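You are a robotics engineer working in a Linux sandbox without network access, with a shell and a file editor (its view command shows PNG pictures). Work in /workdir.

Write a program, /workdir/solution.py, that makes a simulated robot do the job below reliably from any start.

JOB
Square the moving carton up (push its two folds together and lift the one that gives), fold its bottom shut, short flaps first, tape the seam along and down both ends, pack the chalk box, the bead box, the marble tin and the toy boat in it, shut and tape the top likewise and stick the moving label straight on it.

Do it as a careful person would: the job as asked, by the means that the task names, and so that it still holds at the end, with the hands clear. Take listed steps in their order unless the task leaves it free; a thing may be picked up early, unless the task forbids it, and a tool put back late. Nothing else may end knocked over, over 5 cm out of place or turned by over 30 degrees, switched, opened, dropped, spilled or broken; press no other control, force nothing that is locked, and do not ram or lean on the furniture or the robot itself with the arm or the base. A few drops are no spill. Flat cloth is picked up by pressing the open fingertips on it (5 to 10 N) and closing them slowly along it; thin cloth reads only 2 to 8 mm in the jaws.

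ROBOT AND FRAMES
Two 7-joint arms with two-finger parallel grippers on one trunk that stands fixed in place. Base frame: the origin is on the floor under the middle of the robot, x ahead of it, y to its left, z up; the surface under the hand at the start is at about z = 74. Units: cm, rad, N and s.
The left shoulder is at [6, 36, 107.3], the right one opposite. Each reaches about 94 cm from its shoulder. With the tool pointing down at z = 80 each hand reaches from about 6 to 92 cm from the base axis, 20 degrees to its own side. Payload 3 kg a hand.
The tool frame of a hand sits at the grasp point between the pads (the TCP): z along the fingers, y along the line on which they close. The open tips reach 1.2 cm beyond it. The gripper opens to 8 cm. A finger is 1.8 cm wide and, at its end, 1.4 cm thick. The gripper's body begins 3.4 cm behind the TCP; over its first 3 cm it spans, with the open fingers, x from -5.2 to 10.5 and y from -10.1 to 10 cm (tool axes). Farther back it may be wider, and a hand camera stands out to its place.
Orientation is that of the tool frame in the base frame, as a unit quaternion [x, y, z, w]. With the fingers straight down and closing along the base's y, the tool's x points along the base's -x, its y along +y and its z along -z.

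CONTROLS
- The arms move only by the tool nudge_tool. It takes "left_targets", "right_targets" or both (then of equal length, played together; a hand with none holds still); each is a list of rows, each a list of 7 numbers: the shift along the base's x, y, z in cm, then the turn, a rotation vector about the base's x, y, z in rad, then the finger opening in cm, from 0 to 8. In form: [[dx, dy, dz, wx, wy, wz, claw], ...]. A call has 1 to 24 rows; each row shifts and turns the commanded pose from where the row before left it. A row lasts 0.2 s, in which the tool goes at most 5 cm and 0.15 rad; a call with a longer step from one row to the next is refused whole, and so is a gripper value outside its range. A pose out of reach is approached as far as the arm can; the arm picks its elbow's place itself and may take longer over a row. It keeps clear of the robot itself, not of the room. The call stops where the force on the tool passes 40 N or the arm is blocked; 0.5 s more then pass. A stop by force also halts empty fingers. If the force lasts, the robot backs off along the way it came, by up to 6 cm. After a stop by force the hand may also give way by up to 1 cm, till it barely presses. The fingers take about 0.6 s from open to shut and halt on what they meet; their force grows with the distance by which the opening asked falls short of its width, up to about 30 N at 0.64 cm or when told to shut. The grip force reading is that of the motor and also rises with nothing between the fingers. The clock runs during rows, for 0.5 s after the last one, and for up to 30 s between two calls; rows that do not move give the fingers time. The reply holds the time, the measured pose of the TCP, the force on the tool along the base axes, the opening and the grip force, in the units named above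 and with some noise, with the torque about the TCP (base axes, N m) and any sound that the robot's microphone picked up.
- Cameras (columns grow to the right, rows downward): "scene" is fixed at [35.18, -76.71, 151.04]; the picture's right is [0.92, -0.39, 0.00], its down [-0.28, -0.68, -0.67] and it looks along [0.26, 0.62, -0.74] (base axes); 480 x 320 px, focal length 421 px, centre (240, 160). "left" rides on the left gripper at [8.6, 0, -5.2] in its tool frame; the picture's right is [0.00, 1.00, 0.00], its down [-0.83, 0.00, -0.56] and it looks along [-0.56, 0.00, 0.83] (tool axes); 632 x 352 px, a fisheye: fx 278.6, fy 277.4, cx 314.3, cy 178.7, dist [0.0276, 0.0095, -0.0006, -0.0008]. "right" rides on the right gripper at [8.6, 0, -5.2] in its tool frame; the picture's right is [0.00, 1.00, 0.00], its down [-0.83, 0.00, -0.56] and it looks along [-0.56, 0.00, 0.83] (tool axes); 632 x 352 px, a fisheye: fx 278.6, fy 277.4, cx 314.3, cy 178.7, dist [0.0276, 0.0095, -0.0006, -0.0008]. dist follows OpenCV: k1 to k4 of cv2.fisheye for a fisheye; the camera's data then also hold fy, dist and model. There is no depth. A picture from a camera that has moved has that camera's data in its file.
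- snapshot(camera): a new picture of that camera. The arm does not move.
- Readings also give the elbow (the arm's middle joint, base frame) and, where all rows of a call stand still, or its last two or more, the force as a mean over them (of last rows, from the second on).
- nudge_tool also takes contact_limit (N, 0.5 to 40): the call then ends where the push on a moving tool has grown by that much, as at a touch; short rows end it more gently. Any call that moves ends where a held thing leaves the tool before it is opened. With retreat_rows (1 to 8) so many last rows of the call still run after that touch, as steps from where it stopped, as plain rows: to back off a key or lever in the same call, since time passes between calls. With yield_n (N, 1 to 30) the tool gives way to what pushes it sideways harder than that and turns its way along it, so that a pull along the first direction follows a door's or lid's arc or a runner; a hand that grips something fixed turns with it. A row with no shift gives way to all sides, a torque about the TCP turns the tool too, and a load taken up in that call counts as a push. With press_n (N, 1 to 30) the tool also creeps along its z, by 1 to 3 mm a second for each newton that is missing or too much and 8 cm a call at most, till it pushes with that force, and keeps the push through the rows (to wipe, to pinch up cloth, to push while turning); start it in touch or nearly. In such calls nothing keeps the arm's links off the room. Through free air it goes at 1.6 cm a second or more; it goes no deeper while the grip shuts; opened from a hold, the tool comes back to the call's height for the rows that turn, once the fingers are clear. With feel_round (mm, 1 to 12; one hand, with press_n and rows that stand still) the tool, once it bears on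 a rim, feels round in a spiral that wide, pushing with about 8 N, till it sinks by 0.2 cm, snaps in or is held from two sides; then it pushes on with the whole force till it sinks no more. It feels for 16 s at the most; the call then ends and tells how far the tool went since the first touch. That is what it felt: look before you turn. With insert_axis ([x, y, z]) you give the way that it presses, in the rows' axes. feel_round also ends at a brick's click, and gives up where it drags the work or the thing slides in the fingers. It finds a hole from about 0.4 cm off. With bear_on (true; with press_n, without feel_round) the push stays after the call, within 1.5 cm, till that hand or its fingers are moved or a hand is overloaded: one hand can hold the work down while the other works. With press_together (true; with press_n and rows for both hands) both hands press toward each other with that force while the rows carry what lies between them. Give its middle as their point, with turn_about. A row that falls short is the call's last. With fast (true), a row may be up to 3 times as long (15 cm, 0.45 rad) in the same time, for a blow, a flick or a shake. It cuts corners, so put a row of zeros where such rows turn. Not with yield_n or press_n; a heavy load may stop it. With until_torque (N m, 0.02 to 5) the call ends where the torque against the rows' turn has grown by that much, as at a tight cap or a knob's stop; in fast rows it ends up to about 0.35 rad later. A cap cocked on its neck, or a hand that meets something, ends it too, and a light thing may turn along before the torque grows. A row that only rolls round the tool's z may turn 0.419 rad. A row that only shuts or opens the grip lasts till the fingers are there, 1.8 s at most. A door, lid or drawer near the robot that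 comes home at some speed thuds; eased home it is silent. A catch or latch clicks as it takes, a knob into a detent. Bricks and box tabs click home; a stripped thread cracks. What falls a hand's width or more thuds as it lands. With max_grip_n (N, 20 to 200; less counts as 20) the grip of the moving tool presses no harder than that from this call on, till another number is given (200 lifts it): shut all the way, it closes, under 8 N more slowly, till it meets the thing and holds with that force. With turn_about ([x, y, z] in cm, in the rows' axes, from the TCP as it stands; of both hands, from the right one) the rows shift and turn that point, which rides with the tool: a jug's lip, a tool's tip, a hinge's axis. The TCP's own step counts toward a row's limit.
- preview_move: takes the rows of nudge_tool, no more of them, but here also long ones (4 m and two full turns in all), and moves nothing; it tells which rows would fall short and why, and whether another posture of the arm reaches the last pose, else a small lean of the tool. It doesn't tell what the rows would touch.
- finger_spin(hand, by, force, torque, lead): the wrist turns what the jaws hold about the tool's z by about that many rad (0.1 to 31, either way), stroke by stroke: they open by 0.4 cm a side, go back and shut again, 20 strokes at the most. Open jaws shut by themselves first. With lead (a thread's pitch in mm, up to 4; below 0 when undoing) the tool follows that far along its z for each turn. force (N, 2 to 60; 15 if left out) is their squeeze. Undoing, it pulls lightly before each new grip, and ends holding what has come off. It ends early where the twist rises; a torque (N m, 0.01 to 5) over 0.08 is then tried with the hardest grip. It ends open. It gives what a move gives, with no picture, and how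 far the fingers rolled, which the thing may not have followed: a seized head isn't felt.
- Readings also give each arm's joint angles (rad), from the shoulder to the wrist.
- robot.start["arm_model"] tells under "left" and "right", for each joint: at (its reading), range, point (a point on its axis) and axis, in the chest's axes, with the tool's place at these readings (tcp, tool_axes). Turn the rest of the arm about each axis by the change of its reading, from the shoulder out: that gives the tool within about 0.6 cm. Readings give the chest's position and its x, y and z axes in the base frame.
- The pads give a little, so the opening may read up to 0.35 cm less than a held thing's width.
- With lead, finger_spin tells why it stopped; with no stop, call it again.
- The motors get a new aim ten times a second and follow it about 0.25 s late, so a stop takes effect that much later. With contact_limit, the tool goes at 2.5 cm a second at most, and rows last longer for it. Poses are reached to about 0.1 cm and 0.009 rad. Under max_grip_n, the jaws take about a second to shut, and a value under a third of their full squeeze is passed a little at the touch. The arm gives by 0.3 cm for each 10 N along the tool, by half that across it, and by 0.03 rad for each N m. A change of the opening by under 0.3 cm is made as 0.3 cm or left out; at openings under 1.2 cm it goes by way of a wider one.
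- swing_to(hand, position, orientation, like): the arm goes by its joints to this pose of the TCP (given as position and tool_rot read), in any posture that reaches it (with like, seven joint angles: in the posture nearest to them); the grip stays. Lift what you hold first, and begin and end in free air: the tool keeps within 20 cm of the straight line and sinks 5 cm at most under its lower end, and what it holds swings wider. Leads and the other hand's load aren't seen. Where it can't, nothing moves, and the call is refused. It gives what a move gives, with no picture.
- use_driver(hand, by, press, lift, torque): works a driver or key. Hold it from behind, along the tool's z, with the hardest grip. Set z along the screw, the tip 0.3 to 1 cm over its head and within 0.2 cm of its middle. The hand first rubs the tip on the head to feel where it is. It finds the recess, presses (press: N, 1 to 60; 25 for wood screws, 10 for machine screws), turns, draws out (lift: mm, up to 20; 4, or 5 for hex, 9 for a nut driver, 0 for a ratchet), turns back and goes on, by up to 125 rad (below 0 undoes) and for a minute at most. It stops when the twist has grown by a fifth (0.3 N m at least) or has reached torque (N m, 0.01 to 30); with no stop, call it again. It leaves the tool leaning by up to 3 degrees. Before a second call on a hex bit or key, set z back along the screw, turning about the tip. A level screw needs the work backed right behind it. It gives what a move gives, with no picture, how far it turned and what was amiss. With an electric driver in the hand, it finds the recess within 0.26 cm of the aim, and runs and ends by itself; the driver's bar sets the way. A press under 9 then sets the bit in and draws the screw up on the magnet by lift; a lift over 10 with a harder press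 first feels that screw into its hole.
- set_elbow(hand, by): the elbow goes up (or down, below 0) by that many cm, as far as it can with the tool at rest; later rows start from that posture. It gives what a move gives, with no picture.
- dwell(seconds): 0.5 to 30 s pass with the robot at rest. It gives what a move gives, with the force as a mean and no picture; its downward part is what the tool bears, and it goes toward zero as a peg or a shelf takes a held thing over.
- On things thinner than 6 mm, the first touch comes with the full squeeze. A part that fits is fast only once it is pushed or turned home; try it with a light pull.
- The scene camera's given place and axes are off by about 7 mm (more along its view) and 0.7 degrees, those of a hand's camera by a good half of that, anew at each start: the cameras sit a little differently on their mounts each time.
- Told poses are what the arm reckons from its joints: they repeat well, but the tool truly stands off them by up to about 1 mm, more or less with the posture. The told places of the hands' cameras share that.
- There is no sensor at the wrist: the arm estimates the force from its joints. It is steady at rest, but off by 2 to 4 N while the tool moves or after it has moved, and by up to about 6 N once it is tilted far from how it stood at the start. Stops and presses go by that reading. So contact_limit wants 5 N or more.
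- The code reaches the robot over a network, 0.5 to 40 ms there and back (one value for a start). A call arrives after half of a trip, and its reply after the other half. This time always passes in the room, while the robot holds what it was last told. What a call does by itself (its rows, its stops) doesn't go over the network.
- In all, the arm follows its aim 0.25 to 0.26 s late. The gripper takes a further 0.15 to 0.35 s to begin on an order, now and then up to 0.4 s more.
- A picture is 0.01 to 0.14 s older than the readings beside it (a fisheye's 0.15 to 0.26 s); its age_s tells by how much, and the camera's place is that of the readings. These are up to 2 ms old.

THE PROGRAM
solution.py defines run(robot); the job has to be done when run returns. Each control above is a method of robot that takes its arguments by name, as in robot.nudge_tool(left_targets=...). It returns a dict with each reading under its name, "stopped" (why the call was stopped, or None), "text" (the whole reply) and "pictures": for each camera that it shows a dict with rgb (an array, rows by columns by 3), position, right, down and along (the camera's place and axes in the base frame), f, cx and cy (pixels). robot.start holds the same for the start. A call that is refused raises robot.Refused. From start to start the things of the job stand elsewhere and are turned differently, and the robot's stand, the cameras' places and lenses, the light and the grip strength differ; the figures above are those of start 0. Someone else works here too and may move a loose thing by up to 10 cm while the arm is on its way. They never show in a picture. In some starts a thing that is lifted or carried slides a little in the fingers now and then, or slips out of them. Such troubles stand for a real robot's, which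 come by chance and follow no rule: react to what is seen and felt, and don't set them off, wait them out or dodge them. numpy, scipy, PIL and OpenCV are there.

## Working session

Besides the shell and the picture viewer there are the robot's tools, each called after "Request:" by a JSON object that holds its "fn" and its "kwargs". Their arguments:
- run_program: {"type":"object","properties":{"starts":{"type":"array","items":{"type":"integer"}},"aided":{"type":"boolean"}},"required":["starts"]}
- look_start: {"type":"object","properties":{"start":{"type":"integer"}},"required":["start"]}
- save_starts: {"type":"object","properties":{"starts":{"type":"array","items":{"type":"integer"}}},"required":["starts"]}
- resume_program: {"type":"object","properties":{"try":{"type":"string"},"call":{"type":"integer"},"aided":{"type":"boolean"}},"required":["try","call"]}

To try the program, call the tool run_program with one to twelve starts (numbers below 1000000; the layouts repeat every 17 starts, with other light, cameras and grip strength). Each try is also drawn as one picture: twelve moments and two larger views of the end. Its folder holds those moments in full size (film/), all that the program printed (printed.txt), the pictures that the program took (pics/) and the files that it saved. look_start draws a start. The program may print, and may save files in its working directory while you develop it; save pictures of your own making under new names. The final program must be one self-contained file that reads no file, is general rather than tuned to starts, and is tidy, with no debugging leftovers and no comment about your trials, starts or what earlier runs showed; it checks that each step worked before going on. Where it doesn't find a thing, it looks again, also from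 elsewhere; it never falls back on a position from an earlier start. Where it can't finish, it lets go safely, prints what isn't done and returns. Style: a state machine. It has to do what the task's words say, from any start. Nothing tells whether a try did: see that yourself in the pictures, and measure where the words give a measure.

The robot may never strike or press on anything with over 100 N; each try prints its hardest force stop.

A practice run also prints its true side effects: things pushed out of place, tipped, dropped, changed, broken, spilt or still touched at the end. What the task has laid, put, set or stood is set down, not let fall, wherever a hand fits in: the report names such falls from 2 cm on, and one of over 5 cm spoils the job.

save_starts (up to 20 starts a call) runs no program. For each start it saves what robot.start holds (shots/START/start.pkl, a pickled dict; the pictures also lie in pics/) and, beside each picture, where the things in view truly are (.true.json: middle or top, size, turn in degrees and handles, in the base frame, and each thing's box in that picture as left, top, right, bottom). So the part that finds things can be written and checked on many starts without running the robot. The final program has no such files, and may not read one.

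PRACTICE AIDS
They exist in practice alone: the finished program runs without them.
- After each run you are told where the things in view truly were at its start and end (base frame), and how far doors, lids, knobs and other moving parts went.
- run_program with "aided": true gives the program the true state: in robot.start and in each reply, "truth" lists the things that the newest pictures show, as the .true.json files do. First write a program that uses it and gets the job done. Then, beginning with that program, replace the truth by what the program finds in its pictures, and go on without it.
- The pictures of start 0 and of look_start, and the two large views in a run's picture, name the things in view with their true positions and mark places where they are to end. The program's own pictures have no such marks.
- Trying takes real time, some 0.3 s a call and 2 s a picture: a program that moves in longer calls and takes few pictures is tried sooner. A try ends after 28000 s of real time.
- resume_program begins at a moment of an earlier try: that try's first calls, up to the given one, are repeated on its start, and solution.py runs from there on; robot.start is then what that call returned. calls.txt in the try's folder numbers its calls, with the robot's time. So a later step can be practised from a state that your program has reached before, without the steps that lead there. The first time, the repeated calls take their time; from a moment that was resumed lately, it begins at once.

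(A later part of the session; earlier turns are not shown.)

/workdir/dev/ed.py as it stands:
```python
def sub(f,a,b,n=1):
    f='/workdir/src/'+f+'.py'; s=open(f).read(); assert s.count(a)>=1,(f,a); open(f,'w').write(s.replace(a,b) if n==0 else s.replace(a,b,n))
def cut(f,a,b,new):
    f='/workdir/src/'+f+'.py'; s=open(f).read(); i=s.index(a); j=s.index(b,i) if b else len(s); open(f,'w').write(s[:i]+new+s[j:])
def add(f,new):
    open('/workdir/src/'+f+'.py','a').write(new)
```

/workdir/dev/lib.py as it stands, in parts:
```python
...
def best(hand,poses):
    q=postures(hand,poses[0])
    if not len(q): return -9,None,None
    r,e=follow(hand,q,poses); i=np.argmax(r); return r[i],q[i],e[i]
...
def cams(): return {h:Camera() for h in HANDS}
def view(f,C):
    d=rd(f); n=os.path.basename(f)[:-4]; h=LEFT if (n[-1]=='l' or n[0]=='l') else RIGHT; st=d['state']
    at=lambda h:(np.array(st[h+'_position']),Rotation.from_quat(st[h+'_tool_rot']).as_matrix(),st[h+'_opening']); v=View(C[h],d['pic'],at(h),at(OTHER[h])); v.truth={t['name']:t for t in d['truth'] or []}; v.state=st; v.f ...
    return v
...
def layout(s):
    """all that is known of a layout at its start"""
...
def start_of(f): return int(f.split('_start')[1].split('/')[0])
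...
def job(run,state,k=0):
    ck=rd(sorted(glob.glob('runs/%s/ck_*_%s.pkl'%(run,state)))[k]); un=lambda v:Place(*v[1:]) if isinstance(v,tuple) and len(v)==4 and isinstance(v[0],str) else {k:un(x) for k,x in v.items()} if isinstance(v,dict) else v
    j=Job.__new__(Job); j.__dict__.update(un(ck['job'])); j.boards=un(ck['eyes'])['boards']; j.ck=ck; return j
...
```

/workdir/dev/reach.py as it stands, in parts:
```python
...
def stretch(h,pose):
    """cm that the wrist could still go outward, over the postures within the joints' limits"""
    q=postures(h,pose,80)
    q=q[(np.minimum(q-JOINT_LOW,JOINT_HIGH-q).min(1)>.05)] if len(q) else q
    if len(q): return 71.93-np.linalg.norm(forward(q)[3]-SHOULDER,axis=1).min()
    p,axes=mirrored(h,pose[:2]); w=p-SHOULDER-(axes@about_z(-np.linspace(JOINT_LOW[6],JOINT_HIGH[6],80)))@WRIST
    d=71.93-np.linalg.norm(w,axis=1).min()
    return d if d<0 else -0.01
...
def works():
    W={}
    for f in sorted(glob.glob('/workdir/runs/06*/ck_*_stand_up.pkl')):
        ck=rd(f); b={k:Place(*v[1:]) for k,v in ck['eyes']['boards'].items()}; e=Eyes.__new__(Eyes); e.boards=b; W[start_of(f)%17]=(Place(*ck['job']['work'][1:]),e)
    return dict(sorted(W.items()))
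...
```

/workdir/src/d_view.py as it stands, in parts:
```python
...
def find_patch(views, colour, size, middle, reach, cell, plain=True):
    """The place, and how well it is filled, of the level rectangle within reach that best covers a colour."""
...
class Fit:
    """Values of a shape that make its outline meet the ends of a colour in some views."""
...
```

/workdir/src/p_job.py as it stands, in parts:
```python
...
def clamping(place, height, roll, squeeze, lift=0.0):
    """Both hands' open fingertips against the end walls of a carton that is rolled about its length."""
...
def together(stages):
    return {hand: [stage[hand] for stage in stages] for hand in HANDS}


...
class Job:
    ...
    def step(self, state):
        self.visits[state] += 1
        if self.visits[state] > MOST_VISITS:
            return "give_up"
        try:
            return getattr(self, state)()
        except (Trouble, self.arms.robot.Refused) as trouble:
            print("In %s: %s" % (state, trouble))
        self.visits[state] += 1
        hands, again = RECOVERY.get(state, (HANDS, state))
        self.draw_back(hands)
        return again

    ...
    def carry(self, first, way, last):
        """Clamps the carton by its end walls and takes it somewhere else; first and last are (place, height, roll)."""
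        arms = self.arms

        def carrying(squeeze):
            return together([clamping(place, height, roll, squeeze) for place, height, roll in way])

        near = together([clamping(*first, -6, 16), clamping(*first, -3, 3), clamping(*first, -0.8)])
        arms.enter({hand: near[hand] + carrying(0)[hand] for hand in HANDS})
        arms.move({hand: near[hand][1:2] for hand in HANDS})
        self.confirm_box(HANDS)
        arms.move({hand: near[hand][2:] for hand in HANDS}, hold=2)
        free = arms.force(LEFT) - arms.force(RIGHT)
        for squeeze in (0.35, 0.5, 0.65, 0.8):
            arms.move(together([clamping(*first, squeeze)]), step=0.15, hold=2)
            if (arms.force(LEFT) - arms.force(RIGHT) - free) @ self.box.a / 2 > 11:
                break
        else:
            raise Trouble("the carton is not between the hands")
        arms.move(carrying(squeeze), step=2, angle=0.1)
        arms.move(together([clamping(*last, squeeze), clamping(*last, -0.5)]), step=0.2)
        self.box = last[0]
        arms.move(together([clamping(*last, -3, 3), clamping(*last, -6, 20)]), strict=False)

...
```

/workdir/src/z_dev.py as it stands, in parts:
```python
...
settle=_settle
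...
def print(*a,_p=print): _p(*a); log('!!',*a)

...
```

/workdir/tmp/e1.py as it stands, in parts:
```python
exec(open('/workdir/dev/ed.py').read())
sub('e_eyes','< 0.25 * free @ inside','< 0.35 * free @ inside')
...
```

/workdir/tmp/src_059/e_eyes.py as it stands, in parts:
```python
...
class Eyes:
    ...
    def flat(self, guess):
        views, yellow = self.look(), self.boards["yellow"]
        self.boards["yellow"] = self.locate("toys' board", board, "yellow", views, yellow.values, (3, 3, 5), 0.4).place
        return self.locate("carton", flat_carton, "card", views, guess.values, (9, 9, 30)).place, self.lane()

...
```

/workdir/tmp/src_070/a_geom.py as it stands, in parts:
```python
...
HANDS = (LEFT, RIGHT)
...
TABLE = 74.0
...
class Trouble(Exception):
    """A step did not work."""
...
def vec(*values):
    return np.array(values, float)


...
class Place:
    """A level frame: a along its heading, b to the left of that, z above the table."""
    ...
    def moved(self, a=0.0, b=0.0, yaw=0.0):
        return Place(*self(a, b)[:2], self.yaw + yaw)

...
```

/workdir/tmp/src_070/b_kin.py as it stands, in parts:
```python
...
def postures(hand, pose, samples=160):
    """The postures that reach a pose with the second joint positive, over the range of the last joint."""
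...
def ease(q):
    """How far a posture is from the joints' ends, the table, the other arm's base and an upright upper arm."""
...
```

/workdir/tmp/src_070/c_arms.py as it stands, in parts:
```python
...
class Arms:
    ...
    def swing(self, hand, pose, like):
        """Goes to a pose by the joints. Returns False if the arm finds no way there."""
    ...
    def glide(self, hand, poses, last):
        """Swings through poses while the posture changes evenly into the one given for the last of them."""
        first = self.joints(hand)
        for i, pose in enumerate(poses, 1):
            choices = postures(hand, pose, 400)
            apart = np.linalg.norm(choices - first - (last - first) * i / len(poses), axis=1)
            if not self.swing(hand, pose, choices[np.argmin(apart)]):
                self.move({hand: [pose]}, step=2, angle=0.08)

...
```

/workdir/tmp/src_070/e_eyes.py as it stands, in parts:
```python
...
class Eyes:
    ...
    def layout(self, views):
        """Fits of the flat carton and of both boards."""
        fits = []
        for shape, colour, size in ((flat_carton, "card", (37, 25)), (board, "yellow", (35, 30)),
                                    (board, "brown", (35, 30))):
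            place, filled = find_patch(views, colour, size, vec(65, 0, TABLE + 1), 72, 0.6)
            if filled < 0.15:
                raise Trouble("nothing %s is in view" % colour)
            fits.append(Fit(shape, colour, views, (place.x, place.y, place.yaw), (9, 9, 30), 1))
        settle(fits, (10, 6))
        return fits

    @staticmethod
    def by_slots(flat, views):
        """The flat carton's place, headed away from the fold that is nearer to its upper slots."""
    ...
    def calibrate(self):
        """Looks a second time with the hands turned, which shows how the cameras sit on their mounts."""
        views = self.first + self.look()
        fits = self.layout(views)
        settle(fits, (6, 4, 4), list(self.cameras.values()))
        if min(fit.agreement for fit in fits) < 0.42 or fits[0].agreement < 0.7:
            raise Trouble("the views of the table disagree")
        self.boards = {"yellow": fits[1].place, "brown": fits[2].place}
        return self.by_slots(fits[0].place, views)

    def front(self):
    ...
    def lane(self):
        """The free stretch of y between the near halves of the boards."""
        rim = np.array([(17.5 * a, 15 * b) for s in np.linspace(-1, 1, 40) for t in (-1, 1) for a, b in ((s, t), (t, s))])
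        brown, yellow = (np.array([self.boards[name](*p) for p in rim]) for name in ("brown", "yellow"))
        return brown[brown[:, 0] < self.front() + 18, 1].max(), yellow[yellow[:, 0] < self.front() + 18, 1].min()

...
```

```bash
cd /workdir; cat > tmp/t20.py <<'E'
exec(open('/workdir/dev/lib.py').read())
j=job('076_start224','turn_over'); print(j.box.values,j.work.values)
box=j.box
for name,st in (('-6,16',(-6,16)),('-3,3',(-3,3)),('-0.8',(-0.8,))):
    P=clamping(box,10.6,0,*st)
    for h in HANDS:
        q=postures(h,P[h][:2]); print(name,h,P[h][0],len(q), ease(q).max() if len(q) else None)
for r in sorted(glob.glob('runs/07[06]_start*')+glob.glob('runs/069_start*')):
    try: j=job(r[5:],'turn_over')
    except Exception: continue
    box,aloft,work=j.box,Place(j.work.x+6,j.work.y,90),j.work
    way=[(box,15.6,0),*((aloft,21,roll) for roll in range(0,181,10)),(work,12.4,180),(work,8.4,180)]
    near=together([clamping(box,10.6,0,-6,16),clamping(box,10.6,0,-3,3),clamping(box,10.6,0,-0.8)])
    car=together([clamping(p,h,ro,0) for p,h,ro in way])
    print(r[5:],start_of(r+'/')%17,np.array(box.values),[ '%s %d %.2f %.2f'%(h[0],len(postures(h,near[h][0][:2])),best(h,near[h]+car[h])[0],best(h,near[h][1:]+car[h])[0]) for h in HANDS])
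E
python3 tmp/t20.py
```

```text
(58.95094553565022, 3.9580552111291225, 138.39772724245864) (58.0, 4.162789019691937, 132.2311099530233)
-6,16 left [ 44.9  16.5 101.7] 151 0.37429016718325336
-6,16 right [ 73.   -8.5 101.7] 0 None
-3,3 left [47.1 14.5 88.7] 92 0.42873105199283934
-3,3 right [70.8 -6.6 88.7] 23 0.5804071203761203
-0.8 left [48.8 13.  85.7] 91 0.39592107204246174
-0.8 right [69.1 -5.1 85.7] 23 0.5903575805180339
069_start72 4 [ 58.8  -2.4 131.6] ['l 167 0.01 0.14', 'r 33 0.34 0.34']
069_start73 5 [ 57.5  -8.1 125.6] ['l 178 -0.05 0.16', 'r 37 0.35 0.34']
069_start75 7 [ 58.3  -7.5 127.4] ['l 173 -0.07 0.16', 'r 36 0.34 0.35']
069_start76 8 [ 61.8  -6.6 123.9] ['l 140 0.07 0.24', 'r 34 0.39 0.40']
069_start79 11 [ 58.1  -8.5 126.1] ['l 178 -0.03 0.16', 'r 38 0.34 0.34']
069_start80 12 [ 58.4  -8.4 126.1] ['l 179 -0.03 0.17', 'r 38 0.34 0.34']
069_start81 13 [ 58.4  -4.1 130.1] ['l 168 -0.01 0.15', 'r 36 0.33 0.34']
069_start83 15 [ 58.2  -6.4 126.2] ['l 181 -0.03 0.16', 'r 37 0.35 0.34']
069_start84 16 [ 58.8   3.4 135.6] ['l 166 0.03 0.10', 'r 22 0.34 0.34']
069_start86 1 [ 64.1  -9.3 125.6] ['l 145 0.12 0.30', 'r 26 0.40 0.40']
070_start100 15 [ 58.3  -6.3 128.2] ['l 173 -0.05 0.15', 'r 37 0.34 0.34']
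070_start103 1 [ 63.1  -9.4 118.7] ['l 120 0.23 0.34', 'r 37 0.42 0.42']
070_start85 0 [ 58.2 -10.8 123.6] ['l 180 -0.05 0.21', 'r 39 0.35 0.34']
070_start87 2 [ 58.2  -4.  129. ] ['l 173 -0.03 0.14', 'r 36 0.34 0.34']
070_start88 3 [ 58.6   4.3 135. ] ['l 170 0.09 0.10', 'r 24 0.34 0.34']
070_start91 6 [ 58.3  -7.9 127.9] ['l 172 -0.06 0.16', 'r 38 0.35 0.34']
070_start94 9 [ 58.5 -10.5 128.1] ['l 167 -0.09 0.18', 'r 36 0.35 0.35']
070_start96 11 [ 58.1  -9.1 126.2] ['l 177 -0.02 0.17', 'r 38 0.34 0.35']
070_start99 14 [ 57.8 -10.7 123.3] ['l 179 -0.06 0.20', 'r 39 0.35 0.36']
076_start205 1 [ 63.2  -9.2 120.9] ['l 127 0.19 0.32', 'r 35 0.42 0.42']
076_start222 1 [ 63.3  -8.7 120.5] ['l 127 0.20 0.32', 'r 35 0.41 0.42']
076_start224 3 [ 59.    4.  138.4] ['l 151 0.04 0.09', 'r 0 -9.00 0.34']
076_start233 12 [ 58.7  -8.  128.6] ['l 167 -0.06 0.17', 'r 35 0.34 0.34']
076_start247 9 [ 57.6  -9.9 123.2] ['l 167 -0.07 0.19', 'r 39 0.34 0.35']
076_start277 5 [ 58.   -9.1 125.5] ['l 178 -0.03 0.17', 'r 37 0.34 0.34']
076_start278 6 [ 58.   -7.4 125.4] ['l 182 -0.04 0.16', 'r 38 0.35 0.34']
076_start282 10 [ 58.2  -0.9 131.1] ['l 171 0.02 0.13', 'r 34 0.34 0.33']
076_start289 0 [ 58.1 -10.7 124.3] ['l 181 -0.07 0.21', 'r 39 0.35 0.35']
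076_start299 10 [ 58.2  -0.8 131.5] ['l 167 0.04 0.13', 'r 34 0.33 0.34']
076_start95 10 [ 58.4  -1.1 130.8] ['l 172 0.00 0.13', 'r 34 0.34 0.33']
```

```bash
cd /workdir; cat dev/moved.py; for r in 069 070 076; do python3 dev/moved.py $r 2>&1 | cut -c1-200; done
```

```text
exec(open('/workdir/dev/lib.py').read())
for d in sorted(glob.glob('/workdir/runs/%s_start*'%sys.argv[1])):
    last={}; out=[]
    for f in sorted(glob.glob(d+'/[0-9]*.pkl'),key=lambda f:int(os.path.basename(f).split('_')[0])):
        n=os.path.basename(f)[:-4]
        for t in rd(f)['truth'] or []:
            k=t['name']
            if 'centre' not in t or 'carton ' in k: continue
            c=np.array(t['centre'])
            if k in last:
                dd=c-last[k][0]
                if np.linalg.norm(dd[:2])>2.5 and abs(dd[2])<0.3 and not('carton' in k and ('flat' in n+last[k][1] or 'open_up' in n+last[k][1])) and not ('gun' in k and c[2]>80): out.append('%s %s->%s d%s yaw %s->%s'%(k,last[k][1],n,dd[:2],last[k][2],t['yaw']))
            last[k]=(c,n,t['yaw'])
    print(os.path.basename(d),*out,sep='\n   ')
069_start72
   moving carton 101_square_r->111_check_open_l d[ 1.7 -5. ] yaw -52.0->-51.0
069_start73
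   moving carton 097_square_r->107_check_open_l d[ 1.  -3.7] yaw -58.0->-57.0
069_start75
   moving carton 098_square_r->108_check_open_l d[ 1.3 -4.7] yaw -57.0->-56.0
069_start76
   moving carton 089_square_r->099_check_open_l d[ 0.4 -3.4] yaw -59.0->-58.0
   chalk box 309_take_toy_l->317_check_toy_l d[-6.4 -1.5] yaw 84.0->84.0
069_start79
   chalk box 022_survey_r->045_check_flat_l d[0.  2.6] yaw -3.0->-5.0
   moving carton 141_square_r->151_check_open_l d[ 1.  -4.1] yaw -58.0->-57.0
069_start80
   moving carton 095_square_r->105_check_open_l d[ 1.2 -4.2] yaw -57.0->-57.0
069_start81
   moving carton 106_square_r->116_check_open_l d[ 1.5 -4.5] yaw -54.0->-53.0
   toy boat 368_take_toy_l->371_take_toy_l d[-5.9  3.6] yaw -4.0->-18.0
069_start83
   chalk box 025_survey_r->047_check_flat_l d[0.9 2.5] yaw -89.0->-91.0
   toy boat 025_survey_r->047_check_flat_l d[0.2 2.5] yaw -90.0->-92.0
   moving carton 095_square_r->105_check_open_l d[ 1.  -4.1] yaw -55.0->-56.0
069_start84
   moving carton 081_square_r->091_check_open_l d[ 2.1 -4.5] yaw -48.0->-47.0
069_start86
   moving carton 087_square_r->097_check_open_l d[-0.3 -2.7] yaw -63.0->-62.0
070_start100
   chalk box 025_survey_r->047_check_flat_l d[1.  2.5] yaw -89.0->-92.0
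   toy boat 025_survey_r->047_check_flat_l d[0.1 2.5] yaw -90.0->-93.0
   moving carton 095_square_r->105_check_open_l d[ 1.4 -4.7] yaw -55.0->-55.0
070_start103
   moving carton 091_square_r->101_check_open_l d[-0.5 -3.6] yaw -63.0->-63.0
070_start85
   chalk box 022_survey_r->046_check_flat_l d[0.1 2.5] yaw -4.0->-6.0
   moving carton 096_square_r->106_check_open_l d[ 0.6 -4.1] yaw -60.0->-60.0
070_start87
   moving carton 101_square_r->111_check_open_l d[ 1.6 -4.6] yaw -54.0->-54.0
   marble tin 341_take_toy_l->344_take_toy_l d[1.1 7.8] yaw -91.0->-97.0
070_start88
   chalk box 025_survey_r->046_check_flat_l d[0.  2.8] yaw -3.0->-5.0
   marble tin 025_survey_r->046_check_flat_l d[0.2 2.5] yaw -90.0->-92.0
   moving carton 101_square_r->111_check_open_l d[ 2.1 -4.7] yaw -48.0->-47.0
   red tape gun 452_take_gun_r->462_take_gun_r d[-1.6 -2.8] yaw -2.0->7.0
070_start91
   moving carton 102_square_r->112_check_open_l d[ 1.2 -4.4] yaw -57.0->-56.0
070_start94
   moving carton 097_square_r->107_check_open_l d[ 0.5 -4.1] yaw -60.0->-59.0
070_start95
070_start96
   chalk box 022_survey_r->045_check_flat_l d[-0.1  2.8] yaw -3.0->-5.0
   moving carton 095_square_r->105_check_open_l d[ 0.5 -3.2] yaw -59.0->-59.0
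   small yellow play board 012_survey_r->214_return_gun_r d[0.3 2.5] yaw -90.0->-92.0
070_start99
   moving carton 090_square_r->100_check_open_l d[ 0.2 -3.5] yaw -60.0->-59.0
076_start205
   moving carton 093_square_r->103_check_open_l d[-0.3 -2.7] yaw -63.0->-63.0
076_start222
   moving carton 087_square_r->097_check_open_l d[-0.3 -3.2] yaw -63.0->-62.0
076_start224
   chalk box 024_survey_r->045_check_flat_l d[0.  2.8] yaw -3.0->-5.0
   moving carton 100_square_r->110_check_open_l d[ 2.  -4.5] yaw -48.0->-48.0
076_start232
076_start233
   moving carton 095_square_r->105_check_open_l d[ 1.1 -4.2] yaw -57.0->-56.0
076_start247
   moving carton 094_square_r->104_check_open_l d[ 0.8 -4. ] yaw -59.0->-59.0
076_start277
   moving carton 097_square_r->107_check_open_l d[ 0.8 -4.7] yaw -58.0->-58.0
076_start278
   moving carton 102_square_r->112_check_open_l d[ 1.3 -4.7] yaw -56.0->-57.0
076_start282
   moving carton 103_square_r->113_check_open_l d[ 1.7 -4.5] yaw -51.0->-51.0
076_start289
   moving carton 095_square_r->105_check_open_l d[ 0.4 -3.6] yaw -60.0->-60.0
076_start299
   moving carton 103_square_r->113_check_open_l d[ 1.8 -4.5] yaw -51.0->-50.0
   red tape gun 159_take_gun_r->171_take_gun_r d[-4.6 -2.5] yaw 4.0->11.0
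076_start95
   moving carton 100_square_r->110_check_open_l d[ 1.9 -4.9] yaw -51.0->-51.0
```

```bash
cd /workdir; cat > tmp/t21.py <<'E'
__name__='x'
exec(open('/workdir/dev/reach.py').read())
W=works()
for k,(w,e) in W.items():
    row=[]
    for off in [(0,0,0),(0,0,8),(5,0,0),(0,5,0),(10,0,0),(7,7,0),(0,10,0),(7,-7,0),(0,-10,0),(-7,-7,0),(-10,0,0),(-7,7,0)]:
        b=Place(*(np.array(w.values)+off))
        row.append('/'.join('%.0f'%min(stretch(h,clamping(b,10.6,0,*st)[h]) for h in HANDS) for st in ((-6,16),(-2,11),(-0.8,))))
    print(k,np.array(w.values),*row)
E
python3 tmp/t21.py
```

```text
0 [ 58.  -11.5 119.8] 10/13/14 6/9/10 5/8/9 10/13/14 0/3/4 4/6/7 10/13/13 2/5/6 8/12/13 16/19/20 20/23/24 17/20/21
1 [ 63.7 -10.8 117.2] 6/9/9 2/5/6 1/4/4 6/9/9 -4/-1/-1 -1/2/2 6/8/9 -2/1/2 4/7/8 11/15/16 16/18/19 13/16/16
2 [ 58.   -4.  126.2] 7/10/11 3/6/7 2/5/6 7/9/10 -3/-0/1 -0/2/3 6/8/9 -0/3/4 7/10/11 14/17/18 17/20/20 13/16/16
3 [ 58.    4.1 132.2] 3/6/6 -1/2/3 -2/1/2 2/5/5 -7/-4/-3 -5/-3/-2 1/3/3 -3/-0/1 4/7/8 11/14/15 13/15/16 8/11/11
4 [ 58.   -1.5 128.1] 6/9/9 2/5/6 1/4/4 5/8/8 -4/-1/-1 -2/1/1 4/7/7 -1/2/3 6/9/10 13/16/17 16/18/19 12/14/15
5 [ 58.   -8.9 122. ] 9/12/13 5/8/9 4/7/8 9/12/12 -1/2/3 2/5/5 9/11/12 1/5/6 8/11/12 15/18/19 19/22/23 16/19/19
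6 [ 58.   -7.4 123.3] 8/11/12 4/8/8 3/6/7 8/11/12 -1/1/2 1/4/4 8/10/11 1/4/5 7/11/12 15/18/19 18/21/22 15/18/18
7 [ 58.   -7.2 123.5] 8/11/12 4/8/8 3/6/7 8/11/12 -1/1/2 1/4/4 8/10/11 1/4/5 7/11/12 15/18/19 18/21/22 15/18/18
8 [ 62.2  -7.8 120.6] 6/9/9 2/5/6 1/4/4 6/8/9 -4/-1/-1 -1/1/2 6/8/8 -2/1/2 5/8/9 12/15/16 16/18/19 13/15/16
9 [ 58.  -11.3 120. ] 10/13/14 6/9/10 5/8/9 10/13/14 0/3/4 3/6/7 10/13/13 2/5/6 8/12/13 15/19/20 20/23/24 17/20/20
10 [ 58.   -0.7 128.7] 5/8/9 1/4/5 1/3/4 5/7/8 -4/-2/-1 -2/0/1 4/6/7 -1/2/3 6/9/10 13/16/17 15/18/19 11/14/14
11 [ 58.   -8.9 122.1] 9/12/13 5/8/9 4/7/8 9/12/12 -1/2/3 2/5/5 9/11/12 1/5/5 8/11/12 15/18/19 19/22/23 16/19/19
12 [ 58.   -8.  122.8] 9/12/12 5/8/9 4/7/7 9/11/12 -1/2/2 2/4/5 8/11/11 1/4/5 7/11/12 15/18/19 19/22/22 16/18/19
13 [ 58.   -4.  126.2] 7/10/11 3/6/7 2/5/6 7/9/10 -3/-0/1 -0/2/3 6/8/9 -0/3/4 7/10/11 14/17/18 17/20/20 13/16/16
14 [ 58.   -9.4 121.7] 9/12/13 5/8/9 4/7/8 9/12/13 -1/2/3 2/5/6 9/12/12 2/5/6 8/11/12 15/19/20 19/22/23 16/19/19
15 [ 58.   -6.1 124.4] 8/11/12 4/7/8 3/6/7 8/10/11 -2/1/2 1/3/4 7/10/10 1/4/5 7/10/11 14/18/19 18/21/21 15/17/18
16 [ 58.    3.7 131.9] 3/6/7 -1/2/3 -2/1/2 2/5/5 -7/-4/-3 -5/-2/-2 1/3/4 -3/0/1 4/7/8 11/14/15 13/16/16 9/11/11
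```

```bash
cd /workdir; cat > tmp/t22.py <<'E'
exec(open('/workdir/dev/lib.py').read())
for k in range(17):
    T=layout(k); g=lambda s:[t for n,t in T.items() if s in n]
    c=T['moving carton']; ins=T.get('moving carton inside'); 
    print(k,'carton',c['centre'][:2],c['yaw'],[(n[:12],t['centre'][:2],t['yaw']) for n,t in T.items() if 'board' in n])
E
python3 tmp/t22.py; ls tmp/t1*.py; cat tmp/t15.py | head -30
```

```text
0 carton [61.4, -2.2] -95.0 [('small yellow', [61.4, 26.6], -91.0), ('small brown ', [62.1, -44.5], -91.0)]
1 carton [67.8, -7.1] -84.0 [('small yellow', [70.0, 25.7], -10.0), ('small brown ', [73.7, -50.1], -90.0)]
2 carton [48.2, 5.6] -72.0 [('small yellow', [52.1, 38.6], -91.0), ('small brown ', [55.6, -37.5], -87.0)]
3 carton [65.5, 13.1] -96.0 [('small yellow', [62.0, 42.0], -90.0), ('small brown ', [63.3, -29.0], -92.0)]
4 carton [56.8, 9.7] -86.0 [('small yellow', [54.4, 42.3], 172.0), ('small brown ', [58.6, -34.0], -87.0)]
5 carton [53.4, -5.2] -92.0 [('small yellow', [56.1, 31.1], 85.0), ('small brown ', [56.6, -51.0], -91.0)]
6 carton [63.3, 2.5] -69.0 [('small yellow', [67.0, 32.0], -90.0), ('small brown ', [67.4, -42.3], -92.0)]
7 carton [47.8, 3.0] -80.0 [('small yellow', [52.6, 36.6], 9.0), ('small brown ', [51.8, -40.1], -88.0)]
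8 carton [71.0, -7.5] -90.0 [('small yellow', [74.6, 29.6], -3.0), ('small brown ', [72.0, -52.0], -90.0)]
9 carton [51.9, -3.8] -13.0 [('small yellow', [56.9, 28.4], -90.0), ('small brown ', [59.9, -45.3], -90.0)]
10 carton [66.1, 11.4] -84.0 [('small yellow', [62.4, 47.9], 170.0), ('small brown ', [65.3, -33.1], -86.0)]
11 carton [61.1, -1.1] -90.0 [('small yellow', [62.0, 27.0], -90.0), ('small brown ', [62.1, -43.9], -93.0)]
12 carton [56.5, 1.3] -95.0 [('small yellow', [62.0, 32.0], -90.0), ('small brown ', [62.7, -41.5], -88.0)]
13 carton [62.3, 4.7] -114.0 [('small yellow', [59.5, 37.0], -90.0)]
14 carton [60.6, -2.2] -93.0 [('small yellow', [62.0, 27.0], -90.0), ('small brown ', [64.4, -45.0], -94.0)]
15 carton [61.0, 2.5] -90.0 [('small yellow', [61.7, 34.7], -176.0), ('small brown ', [63.6, -39.1], -86.0)]
16 carton [56.5, 13.8] -81.0 [('small yellow', [61.8, 44.9], -90.0), ('small brown ', [62.0, -28.8], -90.0)]
tmp/t1.py
tmp/t10.py
tmp/t11.py
tmp/t12.py
tmp/t13.py
tmp/t14.py
tmp/t15.py
tmp/t16.py
tmp/t17.py
exec(open('/workdir/dev/lib.py').read())
np.set_printoptions(precision=2)
LAY={k:layout(k)['moving carton'] for k in range(17)}
out=[]
def test(s,h,v):
    t=LAY[s%17]; P=Place(*t['centre'][:2],t['yaw']); px=v.project(np.array([[P(a,b,0.8) for a in np.arange(-8,24,1.)] for b in np.arange(-11,11,1.)])); ok=v.sample(v.free,px)>.9
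    if ok.sum()<30: return
    card=np.median(v.sample(v.tint,px)[ok],0)-CARD_TINT; out.append(card)
    if np.hypot(*card[:2])>.025 or abs(card[2])>.15: print(s,h,ok.sum(),card)
for d in sorted(glob.glob('shots/*')):
    s=int(d.split('/')[1]); st=rd(d+'/start.pkl')
    at=lambda h:(np.array(st[h+'_position']),Rotation.from_quat(st[h+'_tool_rot']).as_matrix(),st[h+'_opening'])
    for h in HANDS:
        try: test(s,h,View(Camera(),st['pictures'][h],at(h),at(OTHER[h])))
        except Trouble as e: print(s,h,e)
print(len(out),np.std(out,0)); out=[]; seen=set()
for d in sorted(glob.glob('runs/0[5-7]*_start*'),reverse=True):
    s=start_of(d+'/'); fs=sorted(glob.glob(d+'/0[0-9][0-9]_survey_?.pkl'))
    if s in seen or len(fs)<4: continue
    seen.add(s)
    for f in fs[:2]:
        try: v=view(f,cams()); test(s,v.hand,v)
        except Trouble as e: print(s,f,e)
print(len(out),np.std(out,0),np.abs(out).max(0))
```

```bash
cd /workdir; cp -r src tmp/src_076; python3 - <<'E'
exec(open('/workdir/dev/ed.py').read())
sub('e_eyes','''        """Fits of the flat carton and of both boards."""
        fits = []
        for shape, colour, size in ((flat_carton, "card", (37, 25)), (board, "yellow", (35, 30)),
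                                    (board, "brown", (35, 30))):
            place, filled = find_patch(views, colour, size, vec(65, 0, TABLE + 1), 72, 0.6)
''','''        """Fits of the flat carton and of the boards on either side of it."""
        fits = []
        for shape, colour, size, side in ((flat_carton, "card", (37, 25), 0), (board, "yellow", (35, 30), 1),
                                          (board, "brown", (35, 30), -1)):
            area = (fits[0].place(0, 0, 1) + vec(3, 37 * side, 0), 36) if side else (vec(65, 0, TABLE + 1), 72)
            place, filled = find_patch(views, colour, size, *area, 0.6)
''')
E
cat > tmp/t23.py <<'E'
exec(open('/workdir/dev/lib.py').read())
part=int(sys.argv[1]); seen=set(); ds=[]
for d in sorted(glob.glob('runs/0[5-9]*_start*'),reverse=True):
    s=start_of(d+'/'); fs=sorted(glob.glob(d+'/0[0-9][0-9]_survey_?.pkl'))
    if s in seen or len(fs)<4: continue
    seen.add(s); ds.append((s%17,s,fs))
for k,s,fs in sorted(ds)[part::2]:
    C=cams(); V=[view(f,C) for f in fs[:4]]; e=Eyes.__new__(Eyes)
    try:
        f0=e.layout(V[:2]); fits=e.layout(V); settle(fits,(6,4,4),list(C.values())); e.boards={'yellow':fits[1].place,'brown':fits[2].place}
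        print(k,s,*['%s %.2f'%(f.values,f.agreement) for f in fits],'lane %.1f'%np.diff(e.lane())[0],'first %.2f'%f0[2].agreement,flush=True)
    except Trouble as t: print(k,s,t)
E
(python3 tmp/t23.py 0 > tmp/o0 & python3 tmp/t23.py 1 > tmp/o1; wait); sort -n tmp/o0 tmp/o1
```

```text
0 289 [60.6 -9.8 84.9] 0.93 [61.4 26.5 -0.8] 0.92 [ 62.1 -44.5  -1.5] 0.79 lane 40.5 first 0.77
0 34 [60.7 -9.8 84.7] 0.90 [61.5 26.5 -1. ] 0.92 [ 62.1 -44.5  -1.8] 0.80 lane 40.4 first 0.79
0 51 [60.8 -9.7 84.8] 0.92 [61.6 26.6 -0.8] 0.91 [ 62.3 -44.4  -1.6] 0.79 lane 40.5 first 0.73
0 85 [60.7 -9.8 84.8] 0.91 [61.4 26.5 -0.9] 0.92 [ 62.2 -44.4  -1.4] 0.82 lane 40.4 first 0.80
1 103 [ 68.4 -14.5 -83.8] 0.95 [69.8 25.7 80.5] 0.88 [ 73.7 -50.2  -0. ] 0.80 lane 42.4 first 0.78
1 205 [ 68.5 -14.4 -83.8] 0.96 [69.9 25.8 80.4] 0.88 [ 73.8 -50.1  -0. ] 0.80 lane 42.4 first 0.75
1 222 [ 68.5 -14.6 -83.9] 0.96 [70.  25.6 80.5] 0.88 [ 73.8 -50.2   0. ] 0.81 lane 42.3 first 0.83
1 35 [ 68.3 -14.6 -84. ] 0.95 [69.8 25.7 80.5] 0.88 [ 73.6 -50.2   0.1] 0.83 lane 42.5 first 0.82
1 52 [ 68.5 -14.6 -84. ] 0.96 [70.  25.7 80.3] 0.89 [ 73.7 -50.3  -0.2] 0.82 lane 42.5 first 0.44
1 69 [ 68.6 -14.8 -84.2] 0.95 [70.2 25.4 80.4] 0.87 [ 73.7 -50.4  -0.2] 0.80 lane 42.4 first 0.81
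1 86 [ 68.5 -14.6 -83.9] 0.96 [70.  25.6 80.4] 0.87 [ 73.7 -50.2  -0.1] 0.80 lane 42.5 first 0.81
2 36 [ 50.5  -1.6 -71.9] 0.97 [52.2 38.5 -0.6] 0.91 [ 55.6 -37.6   3.1] 0.78 lane 46.1 first 0.62
2 53 [ 50.3  -1.6 -71.9] 0.98 [52.  38.4 -0.8] 0.91 [ 55.4 -37.7   3.4] 0.78 lane 46.0 first 0.76
2 87 [ 50.3  -1.6 -71.7] 0.96 [51.9 38.4 -0.6] 0.91 [ 55.5 -37.6   3.6] 0.75 lane 45.9 first 0.71
3 224 [64.7  5.6 84.8] 0.93 [61.9 42.   0.1] 0.92 [ 63.3 -29.   -2.2] 0.77 lane 40.3 first 0.74
3 37 [64.7  5.4 84.6] 0.93 [62.1 41.9 -0.4] 0.91 [ 63.2 -29.2  -2.4] 0.66 lane 40.4 first 0.72
3 54 [64.7  5.5 84.6] 0.92 [62.1 41.8 -0.3] 0.92 [ 63.3 -29.1  -2.3] 0.76 lane 40.2 first 0.62
3 88 [64.8  5.6 84.7] 0.92 [62.1 41.9 -0.1] 0.91 [ 63.4 -28.9  -2.3] 0.73 lane 40.1 first 0.52
4 38 [ 57.4   2.  -85.6] 0.98 [54.5 42.1 82.3] 0.96 [ 58.6 -34.2   3.1] 0.77 lane 43.0 first 0.64
4 55 [ 57.4   2.1 -85.7] 0.98 [54.5 42.1 82.2] 0.96 [ 58.6 -34.1   3.2] 0.78 lane 43.0 first 0.77
4 72 [ 57.4   2.1 -85.3] 0.98 [54.3 42.2 82.6] 0.96 [ 58.8 -34.1   3.3] 0.76 lane 43.0 first 0.60
5 277 [ 53.1 -12.9 -91.6] 0.97 [56.  31.  -5.3] 0.88 [ 56.6 -51.3  -1.1] 0.74 lane 51.8 first 0.55
5 39 [ 53.1 -12.8  88.4] 0.93 [56.4 31.2 -5.8] 0.88 [ 56.4 -51.1  -1.5] 0.77 lane 51.8 first 0.73
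5 56 [ 53.  -12.7 -91.4] 0.98 [55.9 31.1 -5.3] 0.88 [ 56.7 -51.   -0.8] 0.77 lane 51.6 first 0.74
5 73 [ 53.1 -12.9 -91.5] 0.98 [56.  30.9 -5.4] 0.88 [ 56.6 -51.2  -1.1] 0.77 lane 51.6 first 0.59
6 278 [ 65.9  -4.8 -68.9] 0.96 [67.2 31.8 -0.4] 0.90 [ 67.2 -42.6  -2.5] 0.82 lane 43.6 first 0.82
6 40 [ 66.   -4.7 -68.7] 0.98 [66.9 31.8  0.1] 0.91 [ 67.5 -42.5  -2.1] 0.83 lane 43.6 first 0.83
6 57 [ 66.   -4.5 -68.6] 0.97 [67.  32.1  0. ] 0.91 [ 67.5 -42.3  -2.1] 0.83 lane 43.7 first 0.82
6 91 [ 65.9  -4.6 -68.7] 0.96 [66.9 31.9 -0.1] 0.91 [ 67.4 -42.4  -2.1] 0.82 lane 43.7 first 0.68
7 58 [ 49.   -4.2 -80.4] 0.98 [ 52.8  36.7 -81.1] 0.88 [ 51.4 -40.    1.3] 0.74 lane 42.2 first 0.57
7 75 [ 49.   -4.4 -80. ] 0.97 [ 52.3  36.5 -80.6] 0.87 [ 51.7 -40.2   1.6] 0.76 lane 41.9 first 0.69
8 42 [ 70.9 -15.  -89.8] 0.97 [74.5 29.6 86.8] 0.82 [ 72. -52.  -0.] 0.81 lane 49.2 first 0.59
8 59 [ 70.8 -15.1 -89.7] 0.97 [74.4 29.4 86.9] 0.85 [ 72.  -52.2   0.2] 0.82 lane 49.1 first 0.79
8 76 [ 71.1 -15.  -89.8] 0.98 [74.7 29.5 87.1] 0.83 [ 72.2 -52.1   0.2] 0.82 lane 49.2 first 0.76
9 247 [ 59.3  -5.6 -13.1] 0.98 [56.9 28.3 -0.1] 0.91 [ 60.  -45.5   0.7] 0.79 lane 43.8 first 0.72
9 43 [ 59.2  -5.5 -13.1] 0.98 [56.9 28.4 -0.3] 0.92 [ 59.8 -45.4   0.5] 0.80 lane 43.8 first 0.77
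9 60 [ 59.1  -5.6 -13.1] 0.98 [56.8 28.2 -0.4] 0.92 [ 59.8 -45.5   0.5] 0.81 lane 43.7 first 0.80
9 94 [ 59.1  -5.5 -13. ] 0.98 [56.7 28.3 -0.3] 0.92 [ 59.8 -45.4   0.5] 0.79 lane 43.7 first 0.77
10 282 [ 66.8   3.7 -84.1] 0.97 [62.3 47.8 79.7] 0.93 [ 65.2 -33.4   4.2] 0.80 lane 47.7 first 0.78
10 299 [ 66.9   3.8 -83.7] 0.98 [62.4 47.9 79.6] 0.93 [ 65.4 -33.3   4.2] 0.79 lane 47.7 first 0.72
10 44 [ 66.9   3.9 -83.9] 0.98 [62.5 48.  79.3] 0.93 [ 65.5 -33.1   4.3] 0.78 lane 47.6 first 0.50
10 61 [ 67.    3.7 -84.1] 0.98 [62.7 47.6 79.4] 0.93 [ 65.4 -33.3   4. ] 0.79 lane 47.6 first 0.57
10 95 [ 66.8   3.8 -83.8] 0.98 [62.4 47.9 79.7] 0.93 [ 65.4 -33.3   4.5] 0.80 lane 47.7 first 0.77
11 232 [ 61.1  -8.7 -90.1] 0.96 [62.  26.8 -0. ] 0.92 [ 62.2 -44.1  -2.5] 0.76 lane 40.1 first 0.72
11 45 [ 61.   -8.6 -90.3] 0.96 [62.1 27.1 -0.3] 0.92 [ 62.  -43.9  -2.7] 0.80 lane 40.2 first 0.79
11 79 [ 60.9  -8.6 -90.1] 0.94 [61.9 27.   0. ] 0.92 [ 62.1 -43.9  -2.5] 0.81 lane 40.2 first 0.78
11 96 [ 60.9  -8.6 -90. ] 0.95 [61.8 27.   0. ] 0.90 [ 62.2 -43.9  -2.4] 0.79 lane 40.1 first 0.75
12 233 [55.6 -6.3 85.3] 0.94 [61.8 32.1  0.1] 0.91 [ 62.8 -41.5   1.7] 0.76 lane 43.6 first 0.65
12 46 [55.8 -6.1 85.1] 0.94 [62.1 32.1 -0.2] 0.91 [ 62.7 -41.4   1.5] 0.81 lane 43.5 first 0.81
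12 80 [55.7 -6.2 85.1] 0.95 [62.  31.9 -0.1] 0.91 [ 62.8 -41.4   1.7] 0.80 lane 43.4 first 0.80
13 47 [59.2 -2.3 66.3] 0.95 [59.4 36.8 -0.1] 0.91 [ 64.5 -42.4   7.8] 0.81 lane 49.0 first 0.51
13 81 [59.3 -2.4 66.2] 0.94 [59.6 36.6 -0.2] 0.91 [ 64.5 -42.5   7.7] 0.83 lane 48.9 first 0.84
14 48 [60.1 -9.8 86.7] 0.90 [62.3 26.8 -0.6] 0.92 [ 64.3 -45.1  -4.7] 0.80 lane 40.5 first 0.77
14 99 [60.  -9.7 87.1] 0.88 [62.1 27.  -0.2] 0.91 [ 64.4 -45.2  -3.9] 0.73 lane 41.1 first 0.75
15 100 [ 60.9  -4.9 -89.9] 0.96 [ 61.5  34.7 -85.6] 0.94 [ 63.6 -39.1   4.5] 0.80 lane 40.1 first 0.79
15 49 [ 60.9  -4.9 -89.8] 0.95 [ 61.5  34.8 -85.6] 0.94 [ 63.6 -39.1   4.6] 0.79 lane 40.2 first 0.63
15 83 [ 61.1  -5.  -89.9] 0.95 [ 61.8  34.6 -85.8] 0.94 [ 63.8 -39.2   4.6] 0.77 lane 40.3 first 0.73
16 50 [ 57.7   6.6 -81.3] 0.96 [62.  45.2  0.1] 0.92 [ 61.9 -28.9  -0. ] 0.73 lane 44.0 first 0.70
16 84 [ 57.7   6.4 -81.2] 0.96 [61.7 44.8  0.4] 0.92 [ 62.  -28.8   0.2] 0.75 lane 43.5 first 0.74
```

```bash
cd /workdir; cat dev/final.py; cat dev/main.py; python3 - <<'E'
exec(open('/workdir/dev/ed.py').read())
sub('e_eyes','''            fits.append(Fit(shape, colour, views, (place.x, place.y, place.yaw), (9, 9, 30), 1))
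        settle(fits, (10, 6))
        return fits
''','''            ways = [Fit(shape, colour, views, place.moved(yaw=yaw).values, (9, 9, 30), 1) for yaw in (0, 90)]
            fits.append(max(ways, key=lambda fit: settle([fit], (10, 6)).agreement))
        return fits
''')
sub('e_eyes','''        if min(fit.agreement for fit in fits) < 0.42 or fits[0].agreement < 0.7:
            raise Trouble("the views of the table disagree")
        self.boards = {"yellow": fits[1].place, "brown": fits[2].place}
        return self.by_slots(fits[0].place, views)
''','''        flat, yellow, brown = (fit.place for fit in fits)
        if min(fit.agreement for fit in fits) < 0.5 or fits[0].agreement < 0.7:
            raise Trouble("the views of the table disagree")
        if abs(yellow.x - brown.x) > 14 or min(yellow.y - flat.y, flat.y - brown.y) < 24:
            raise Trouble("the boards are not seen beside the carton")
        self.boards = {"yellow": yellow, "brown": brown}
        return self.by_slots(flat, views)
''')
sub('p_job','clamping(*first, -6, 16), clamping(*first, -3, 3), clamping(*first, -0.8)','clamping(*first, -2.5, 16), clamping(*first, -3, 3), clamping(*first, -0.8)')
E
(python3 tmp/t23.py 0 > tmp/o0 & python3 tmp/t23.py 1 > tmp/o1; wait); sort -n tmp/o0 tmp/o1 | awk '{print $1,$2,$(NF-4),$(NF-2),$NF}' | paste - - - - -
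```

```text
#!/usr/bin/env python3
import glob,os,py_compile
os.chdir('/workdir')
src=''.join(open(f).read() for f in sorted(glob.glob('src/[a-y]_*.py')))
open('solution.py','w').write(src+'''

def run(robot):
    job, state = Job(robot), "survey"
    while state:
        state = job.step(state)
'''); py_compile.compile('solution.py',doraise=True)

RENAME={'find_toy':'take_toy'}
def run(robot):
    import base64
    job=Job(robot); state='survey'
    for t in robot.start.get('truth') or []: TRUTH[t['name']]=dict(t,n=0)
    if CHECK:
        ck=pickle.loads(base64.b64decode(CHECK)); state=ck['state']; NCALL[0]=ck['n']; TRUTH.update(ck['truth'])
        un=lambda v:Place(*v[1:]) if isinstance(v,tuple) and len(v)==4 and isinstance(v[0],str) and v[0]=='Place' else {k:un(x) for k,x in v.items()} if isinstance(v,dict) else v
        job.__dict__.update(un(ck['job'])); job.visits=Counter(job.visits); job.arms.load,job.arms.lost=ck.get('load',(None,None)); job.toys=[t for t in TOYS if t.name in ck.get('toys',[t.name])]; state=RENAME.get(state,state); job.arms.aim,job.arms.claw=ck['aim'],ck['claw']; [job.eyes.cameras[h].__dict__.update(ck['cams'][h]) for h in HANDS]; job.eyes.__dict__.update(un(ck['eyes']))
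    else: pickle.dump(robot.start,open('start.pkl','wb'))
    pk=lambda v:('Place',v.x,v.y,v.yaw) if isinstance(v,Place) else {k:pk(x) for k,x in v.items() if k not in('arms','eyes','toys')} if isinstance(v,dict) else v
    while state:
        STATE[0]=state; log('==',state,NCALL[0],'%.0fs'%job.arms.readings['t'])
        pickle.dump(dict(toys=[t.name for t in job.toys],state=state,n=NCALL[0],truth=TRUTH,job=pk(job.__dict__),cams={h:c.__dict__ for h,c in job.eyes.cameras.items()},eyes=pk({k:v for k,v in job.eyes.__dict__.items() if k not in('cameras','first','fits','newest')}),aim=job.arms.aim,load=(job.arms.load,job.arms.lost),claw=job.arms.claw),open('ck_%03d_%s.pkl'%(NCALL[0],state),'wb'))
        if state==STOP or not hasattr(job,state): break
        try: state=job.step(state) if hasattr(job,'step') else getattr(job,state)()
        except Exception: log(traceback.format_exc()[-900:]); break
0 289 0.79 40.5 0.77	0 34 0.81 40.4 0.79	0 51 0.79 40.5 0.74	0 85 0.81 40.4 0.80	1 103 0.80 42.4 0.79
1 205 0.80 42.4 0.76	1 222 0.81 42.3 0.82	1 35 0.83 42.5 0.82	1 52 0.82 42.5 0.58	1 69 0.80 42.4 0.82
1 86 0.81 42.5 0.81	2 36 0.78 46.1 0.62	2 53 0.77 46.0 0.76	2 87 0.74 45.9 0.72	3 224 0.77 40.3 0.74
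3 37 0.66 40.4 0.72	3 54 0.76 40.2 0.62	3 88 0.73 40.1 0.52	4 38 0.77 43.0 0.63	4 55 0.78 43.0 0.77
4 72 0.76 43.0 0.60	5 277 0.74 51.8 0.55	5 39 0.76 51.8 0.73	5 56 0.77 51.6 0.74	5 73 0.77 51.6 0.57
6 278 0.82 43.6 0.82	6 40 0.84 43.6 0.83	6 57 0.83 43.7 0.82	6 91 0.82 43.7 0.68	7 58 0.74 42.2 0.60
7 75 0.76 41.9 0.69	8 42 0.81 49.2 0.60	8 59 0.82 49.1 0.79	8 76 0.82 49.1 0.75	9 247 0.79 43.8 0.72
9 43 0.80 43.8 0.77	9 60 0.82 43.7 0.80	9 94 0.79 43.7 0.77	10 282 0.80 47.7 0.78	10 299 0.80 47.7 0.73
10 44 0.78 47.6 0.50	10 61 0.79 47.6 0.57	10 95 0.79 47.7 0.77	11 232 0.76 40.1 0.72	11 45 0.80 40.2 0.79
11 79 0.80 40.2 0.78	11 96 0.79 40.1 0.74	12 233 0.76 43.6 0.66	12 46 0.81 43.5 0.81	12 80 0.80 43.4 0.80
13 47 0.81 49.0 0.51	13 81 0.83 48.9 0.83	14 48 0.79 40.5 0.77	14 99 0.74 41.1 0.75	15 100 0.80 40.1 0.79
15 49 0.80 40.2 0.63	15 83 0.77 40.2 0.75	16 50 0.73 44.0 0.71	16 84 0.75 43.5 0.74	
```

```bash
cd /workdir; python3 - <<'E'
exec(open('/workdir/dev/ed.py').read())
sub('c_arms','''            if not self.swing(hand, pose, choices[np.argmin(apart)]):''','''            if not len(choices) or not self.swing(hand, pose, choices[np.argmin(apart)]):''')
sub('p_job','except (Trouble, self.arms.robot.Refused) as trouble:','except (Trouble, ValueError, self.arms.robot.Refused) as trouble:')
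E
python3 dev/ends.py 076 check_label; cat dev/ends.py; cat tmp/t17.py
```

```text
"""ends.py RUN state : the carton as both cameras last saw it in a state, cropped"""
exec(open('/workdir/dev/lib.py').read())
run,state=sys.argv[1:3]; ims=[]
for d in sorted(glob.glob('runs/%s_start*'%run)):
    vs=list(visits(os.path.basename(d),state))
    k=int(sys.argv[3]) if len(sys.argv)>3 else -1
    if not vs: continue
    j,views=vs[k]; rim=RIM[j.before['bottom_up']]+CARD; row=[]
    L,R=[[v for v in views if v.hand==h][0] for h in HANDS]; res=12; B=j.box
    def patch(v,P): return v.sample(v.raw,v.project(P))
    b=np.arange(8.5,-8.5,-1/res)[:,None,None]
    z=np.arange(-7,0,1/res)[None,:,None]; a=np.arange(-11.35,11.35,1/res)[None,:,None]
    row=[patch(R,B(-11.35,0,rim)+b*B.b+z*UP),patch(R,B(0,0,rim)+b*B.b+a[:,:a.shape[1]//2]*B.a),patch(L,B(0,0,rim)+b*B.b+a[:,a.shape[1]//2:]*B.a),patch(L,B(11.35,0,rim)+b*B.b+z[:,::-1]*UP)]
    im=np.concatenate(row,1).astype(np.float32); im=np.clip(im*150/np.median(im[...,0]),0,255).astype(np.uint8); cv2.putText(im,d[-2:],(2,14),0,.5,(255,0,0),2); ims.append(im)
show(ims,3,1)
import re
exec(open('/workdir/dev/lib.py').read())
def segd(P,a,b):
    t=np.clip((P-a)@(b-a)/((b-a)@(b-a)),0,1); return np.linalg.norm(P-a-t[:,None]*(b-a),axis=1)
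def parts(h,q):
    tcp,ax,el,wr,links=forward(q); m=MIRROR[h]; B=np.array(HAND_BALLS); return (tcp+(B[:,:3]*m)@ax.T)*m,B[:,3],el*m,wr*m,(tcp-20.7*ax[:,2])*m
for d in sorted(glob.glob('runs/069_start*')+glob.glob('runs/070_start*')):
    Q={};st='';out=[]
    for l in open(d+'/log.txt'):
        if l.startswith('=='): st=l.split()[1]
        for h,q in re.findall(r'([LR])\[[^]]*\] F\[[^]]*\] o\S+ q\[([^]]*)\]',l): Q[LEFT if h=='L' else RIGHT]=np.array(q.split(),float)
        if len(Q)==2 and l.startswith('#') and 'q[' in l:
            P={h:parts(h,Q[h]) for h in HANDS}; best=[]
            for h in HANDS:
                B,r,_,w,_=P[h]; _,_,el,wr,_=P[OTHER[h]]; B=np.r_[B,[w]]; r=np.r_[r,5.5]; g=segd(B,el,wr)-r; best.append((g.min(),h[0],int(g.argmin())))
            out.append((*min(best),st,l.split()[0]))
    out.sort(); print(d[5:],*['%.1f %s%d %s%s |'%o for o in out[:4]])
```

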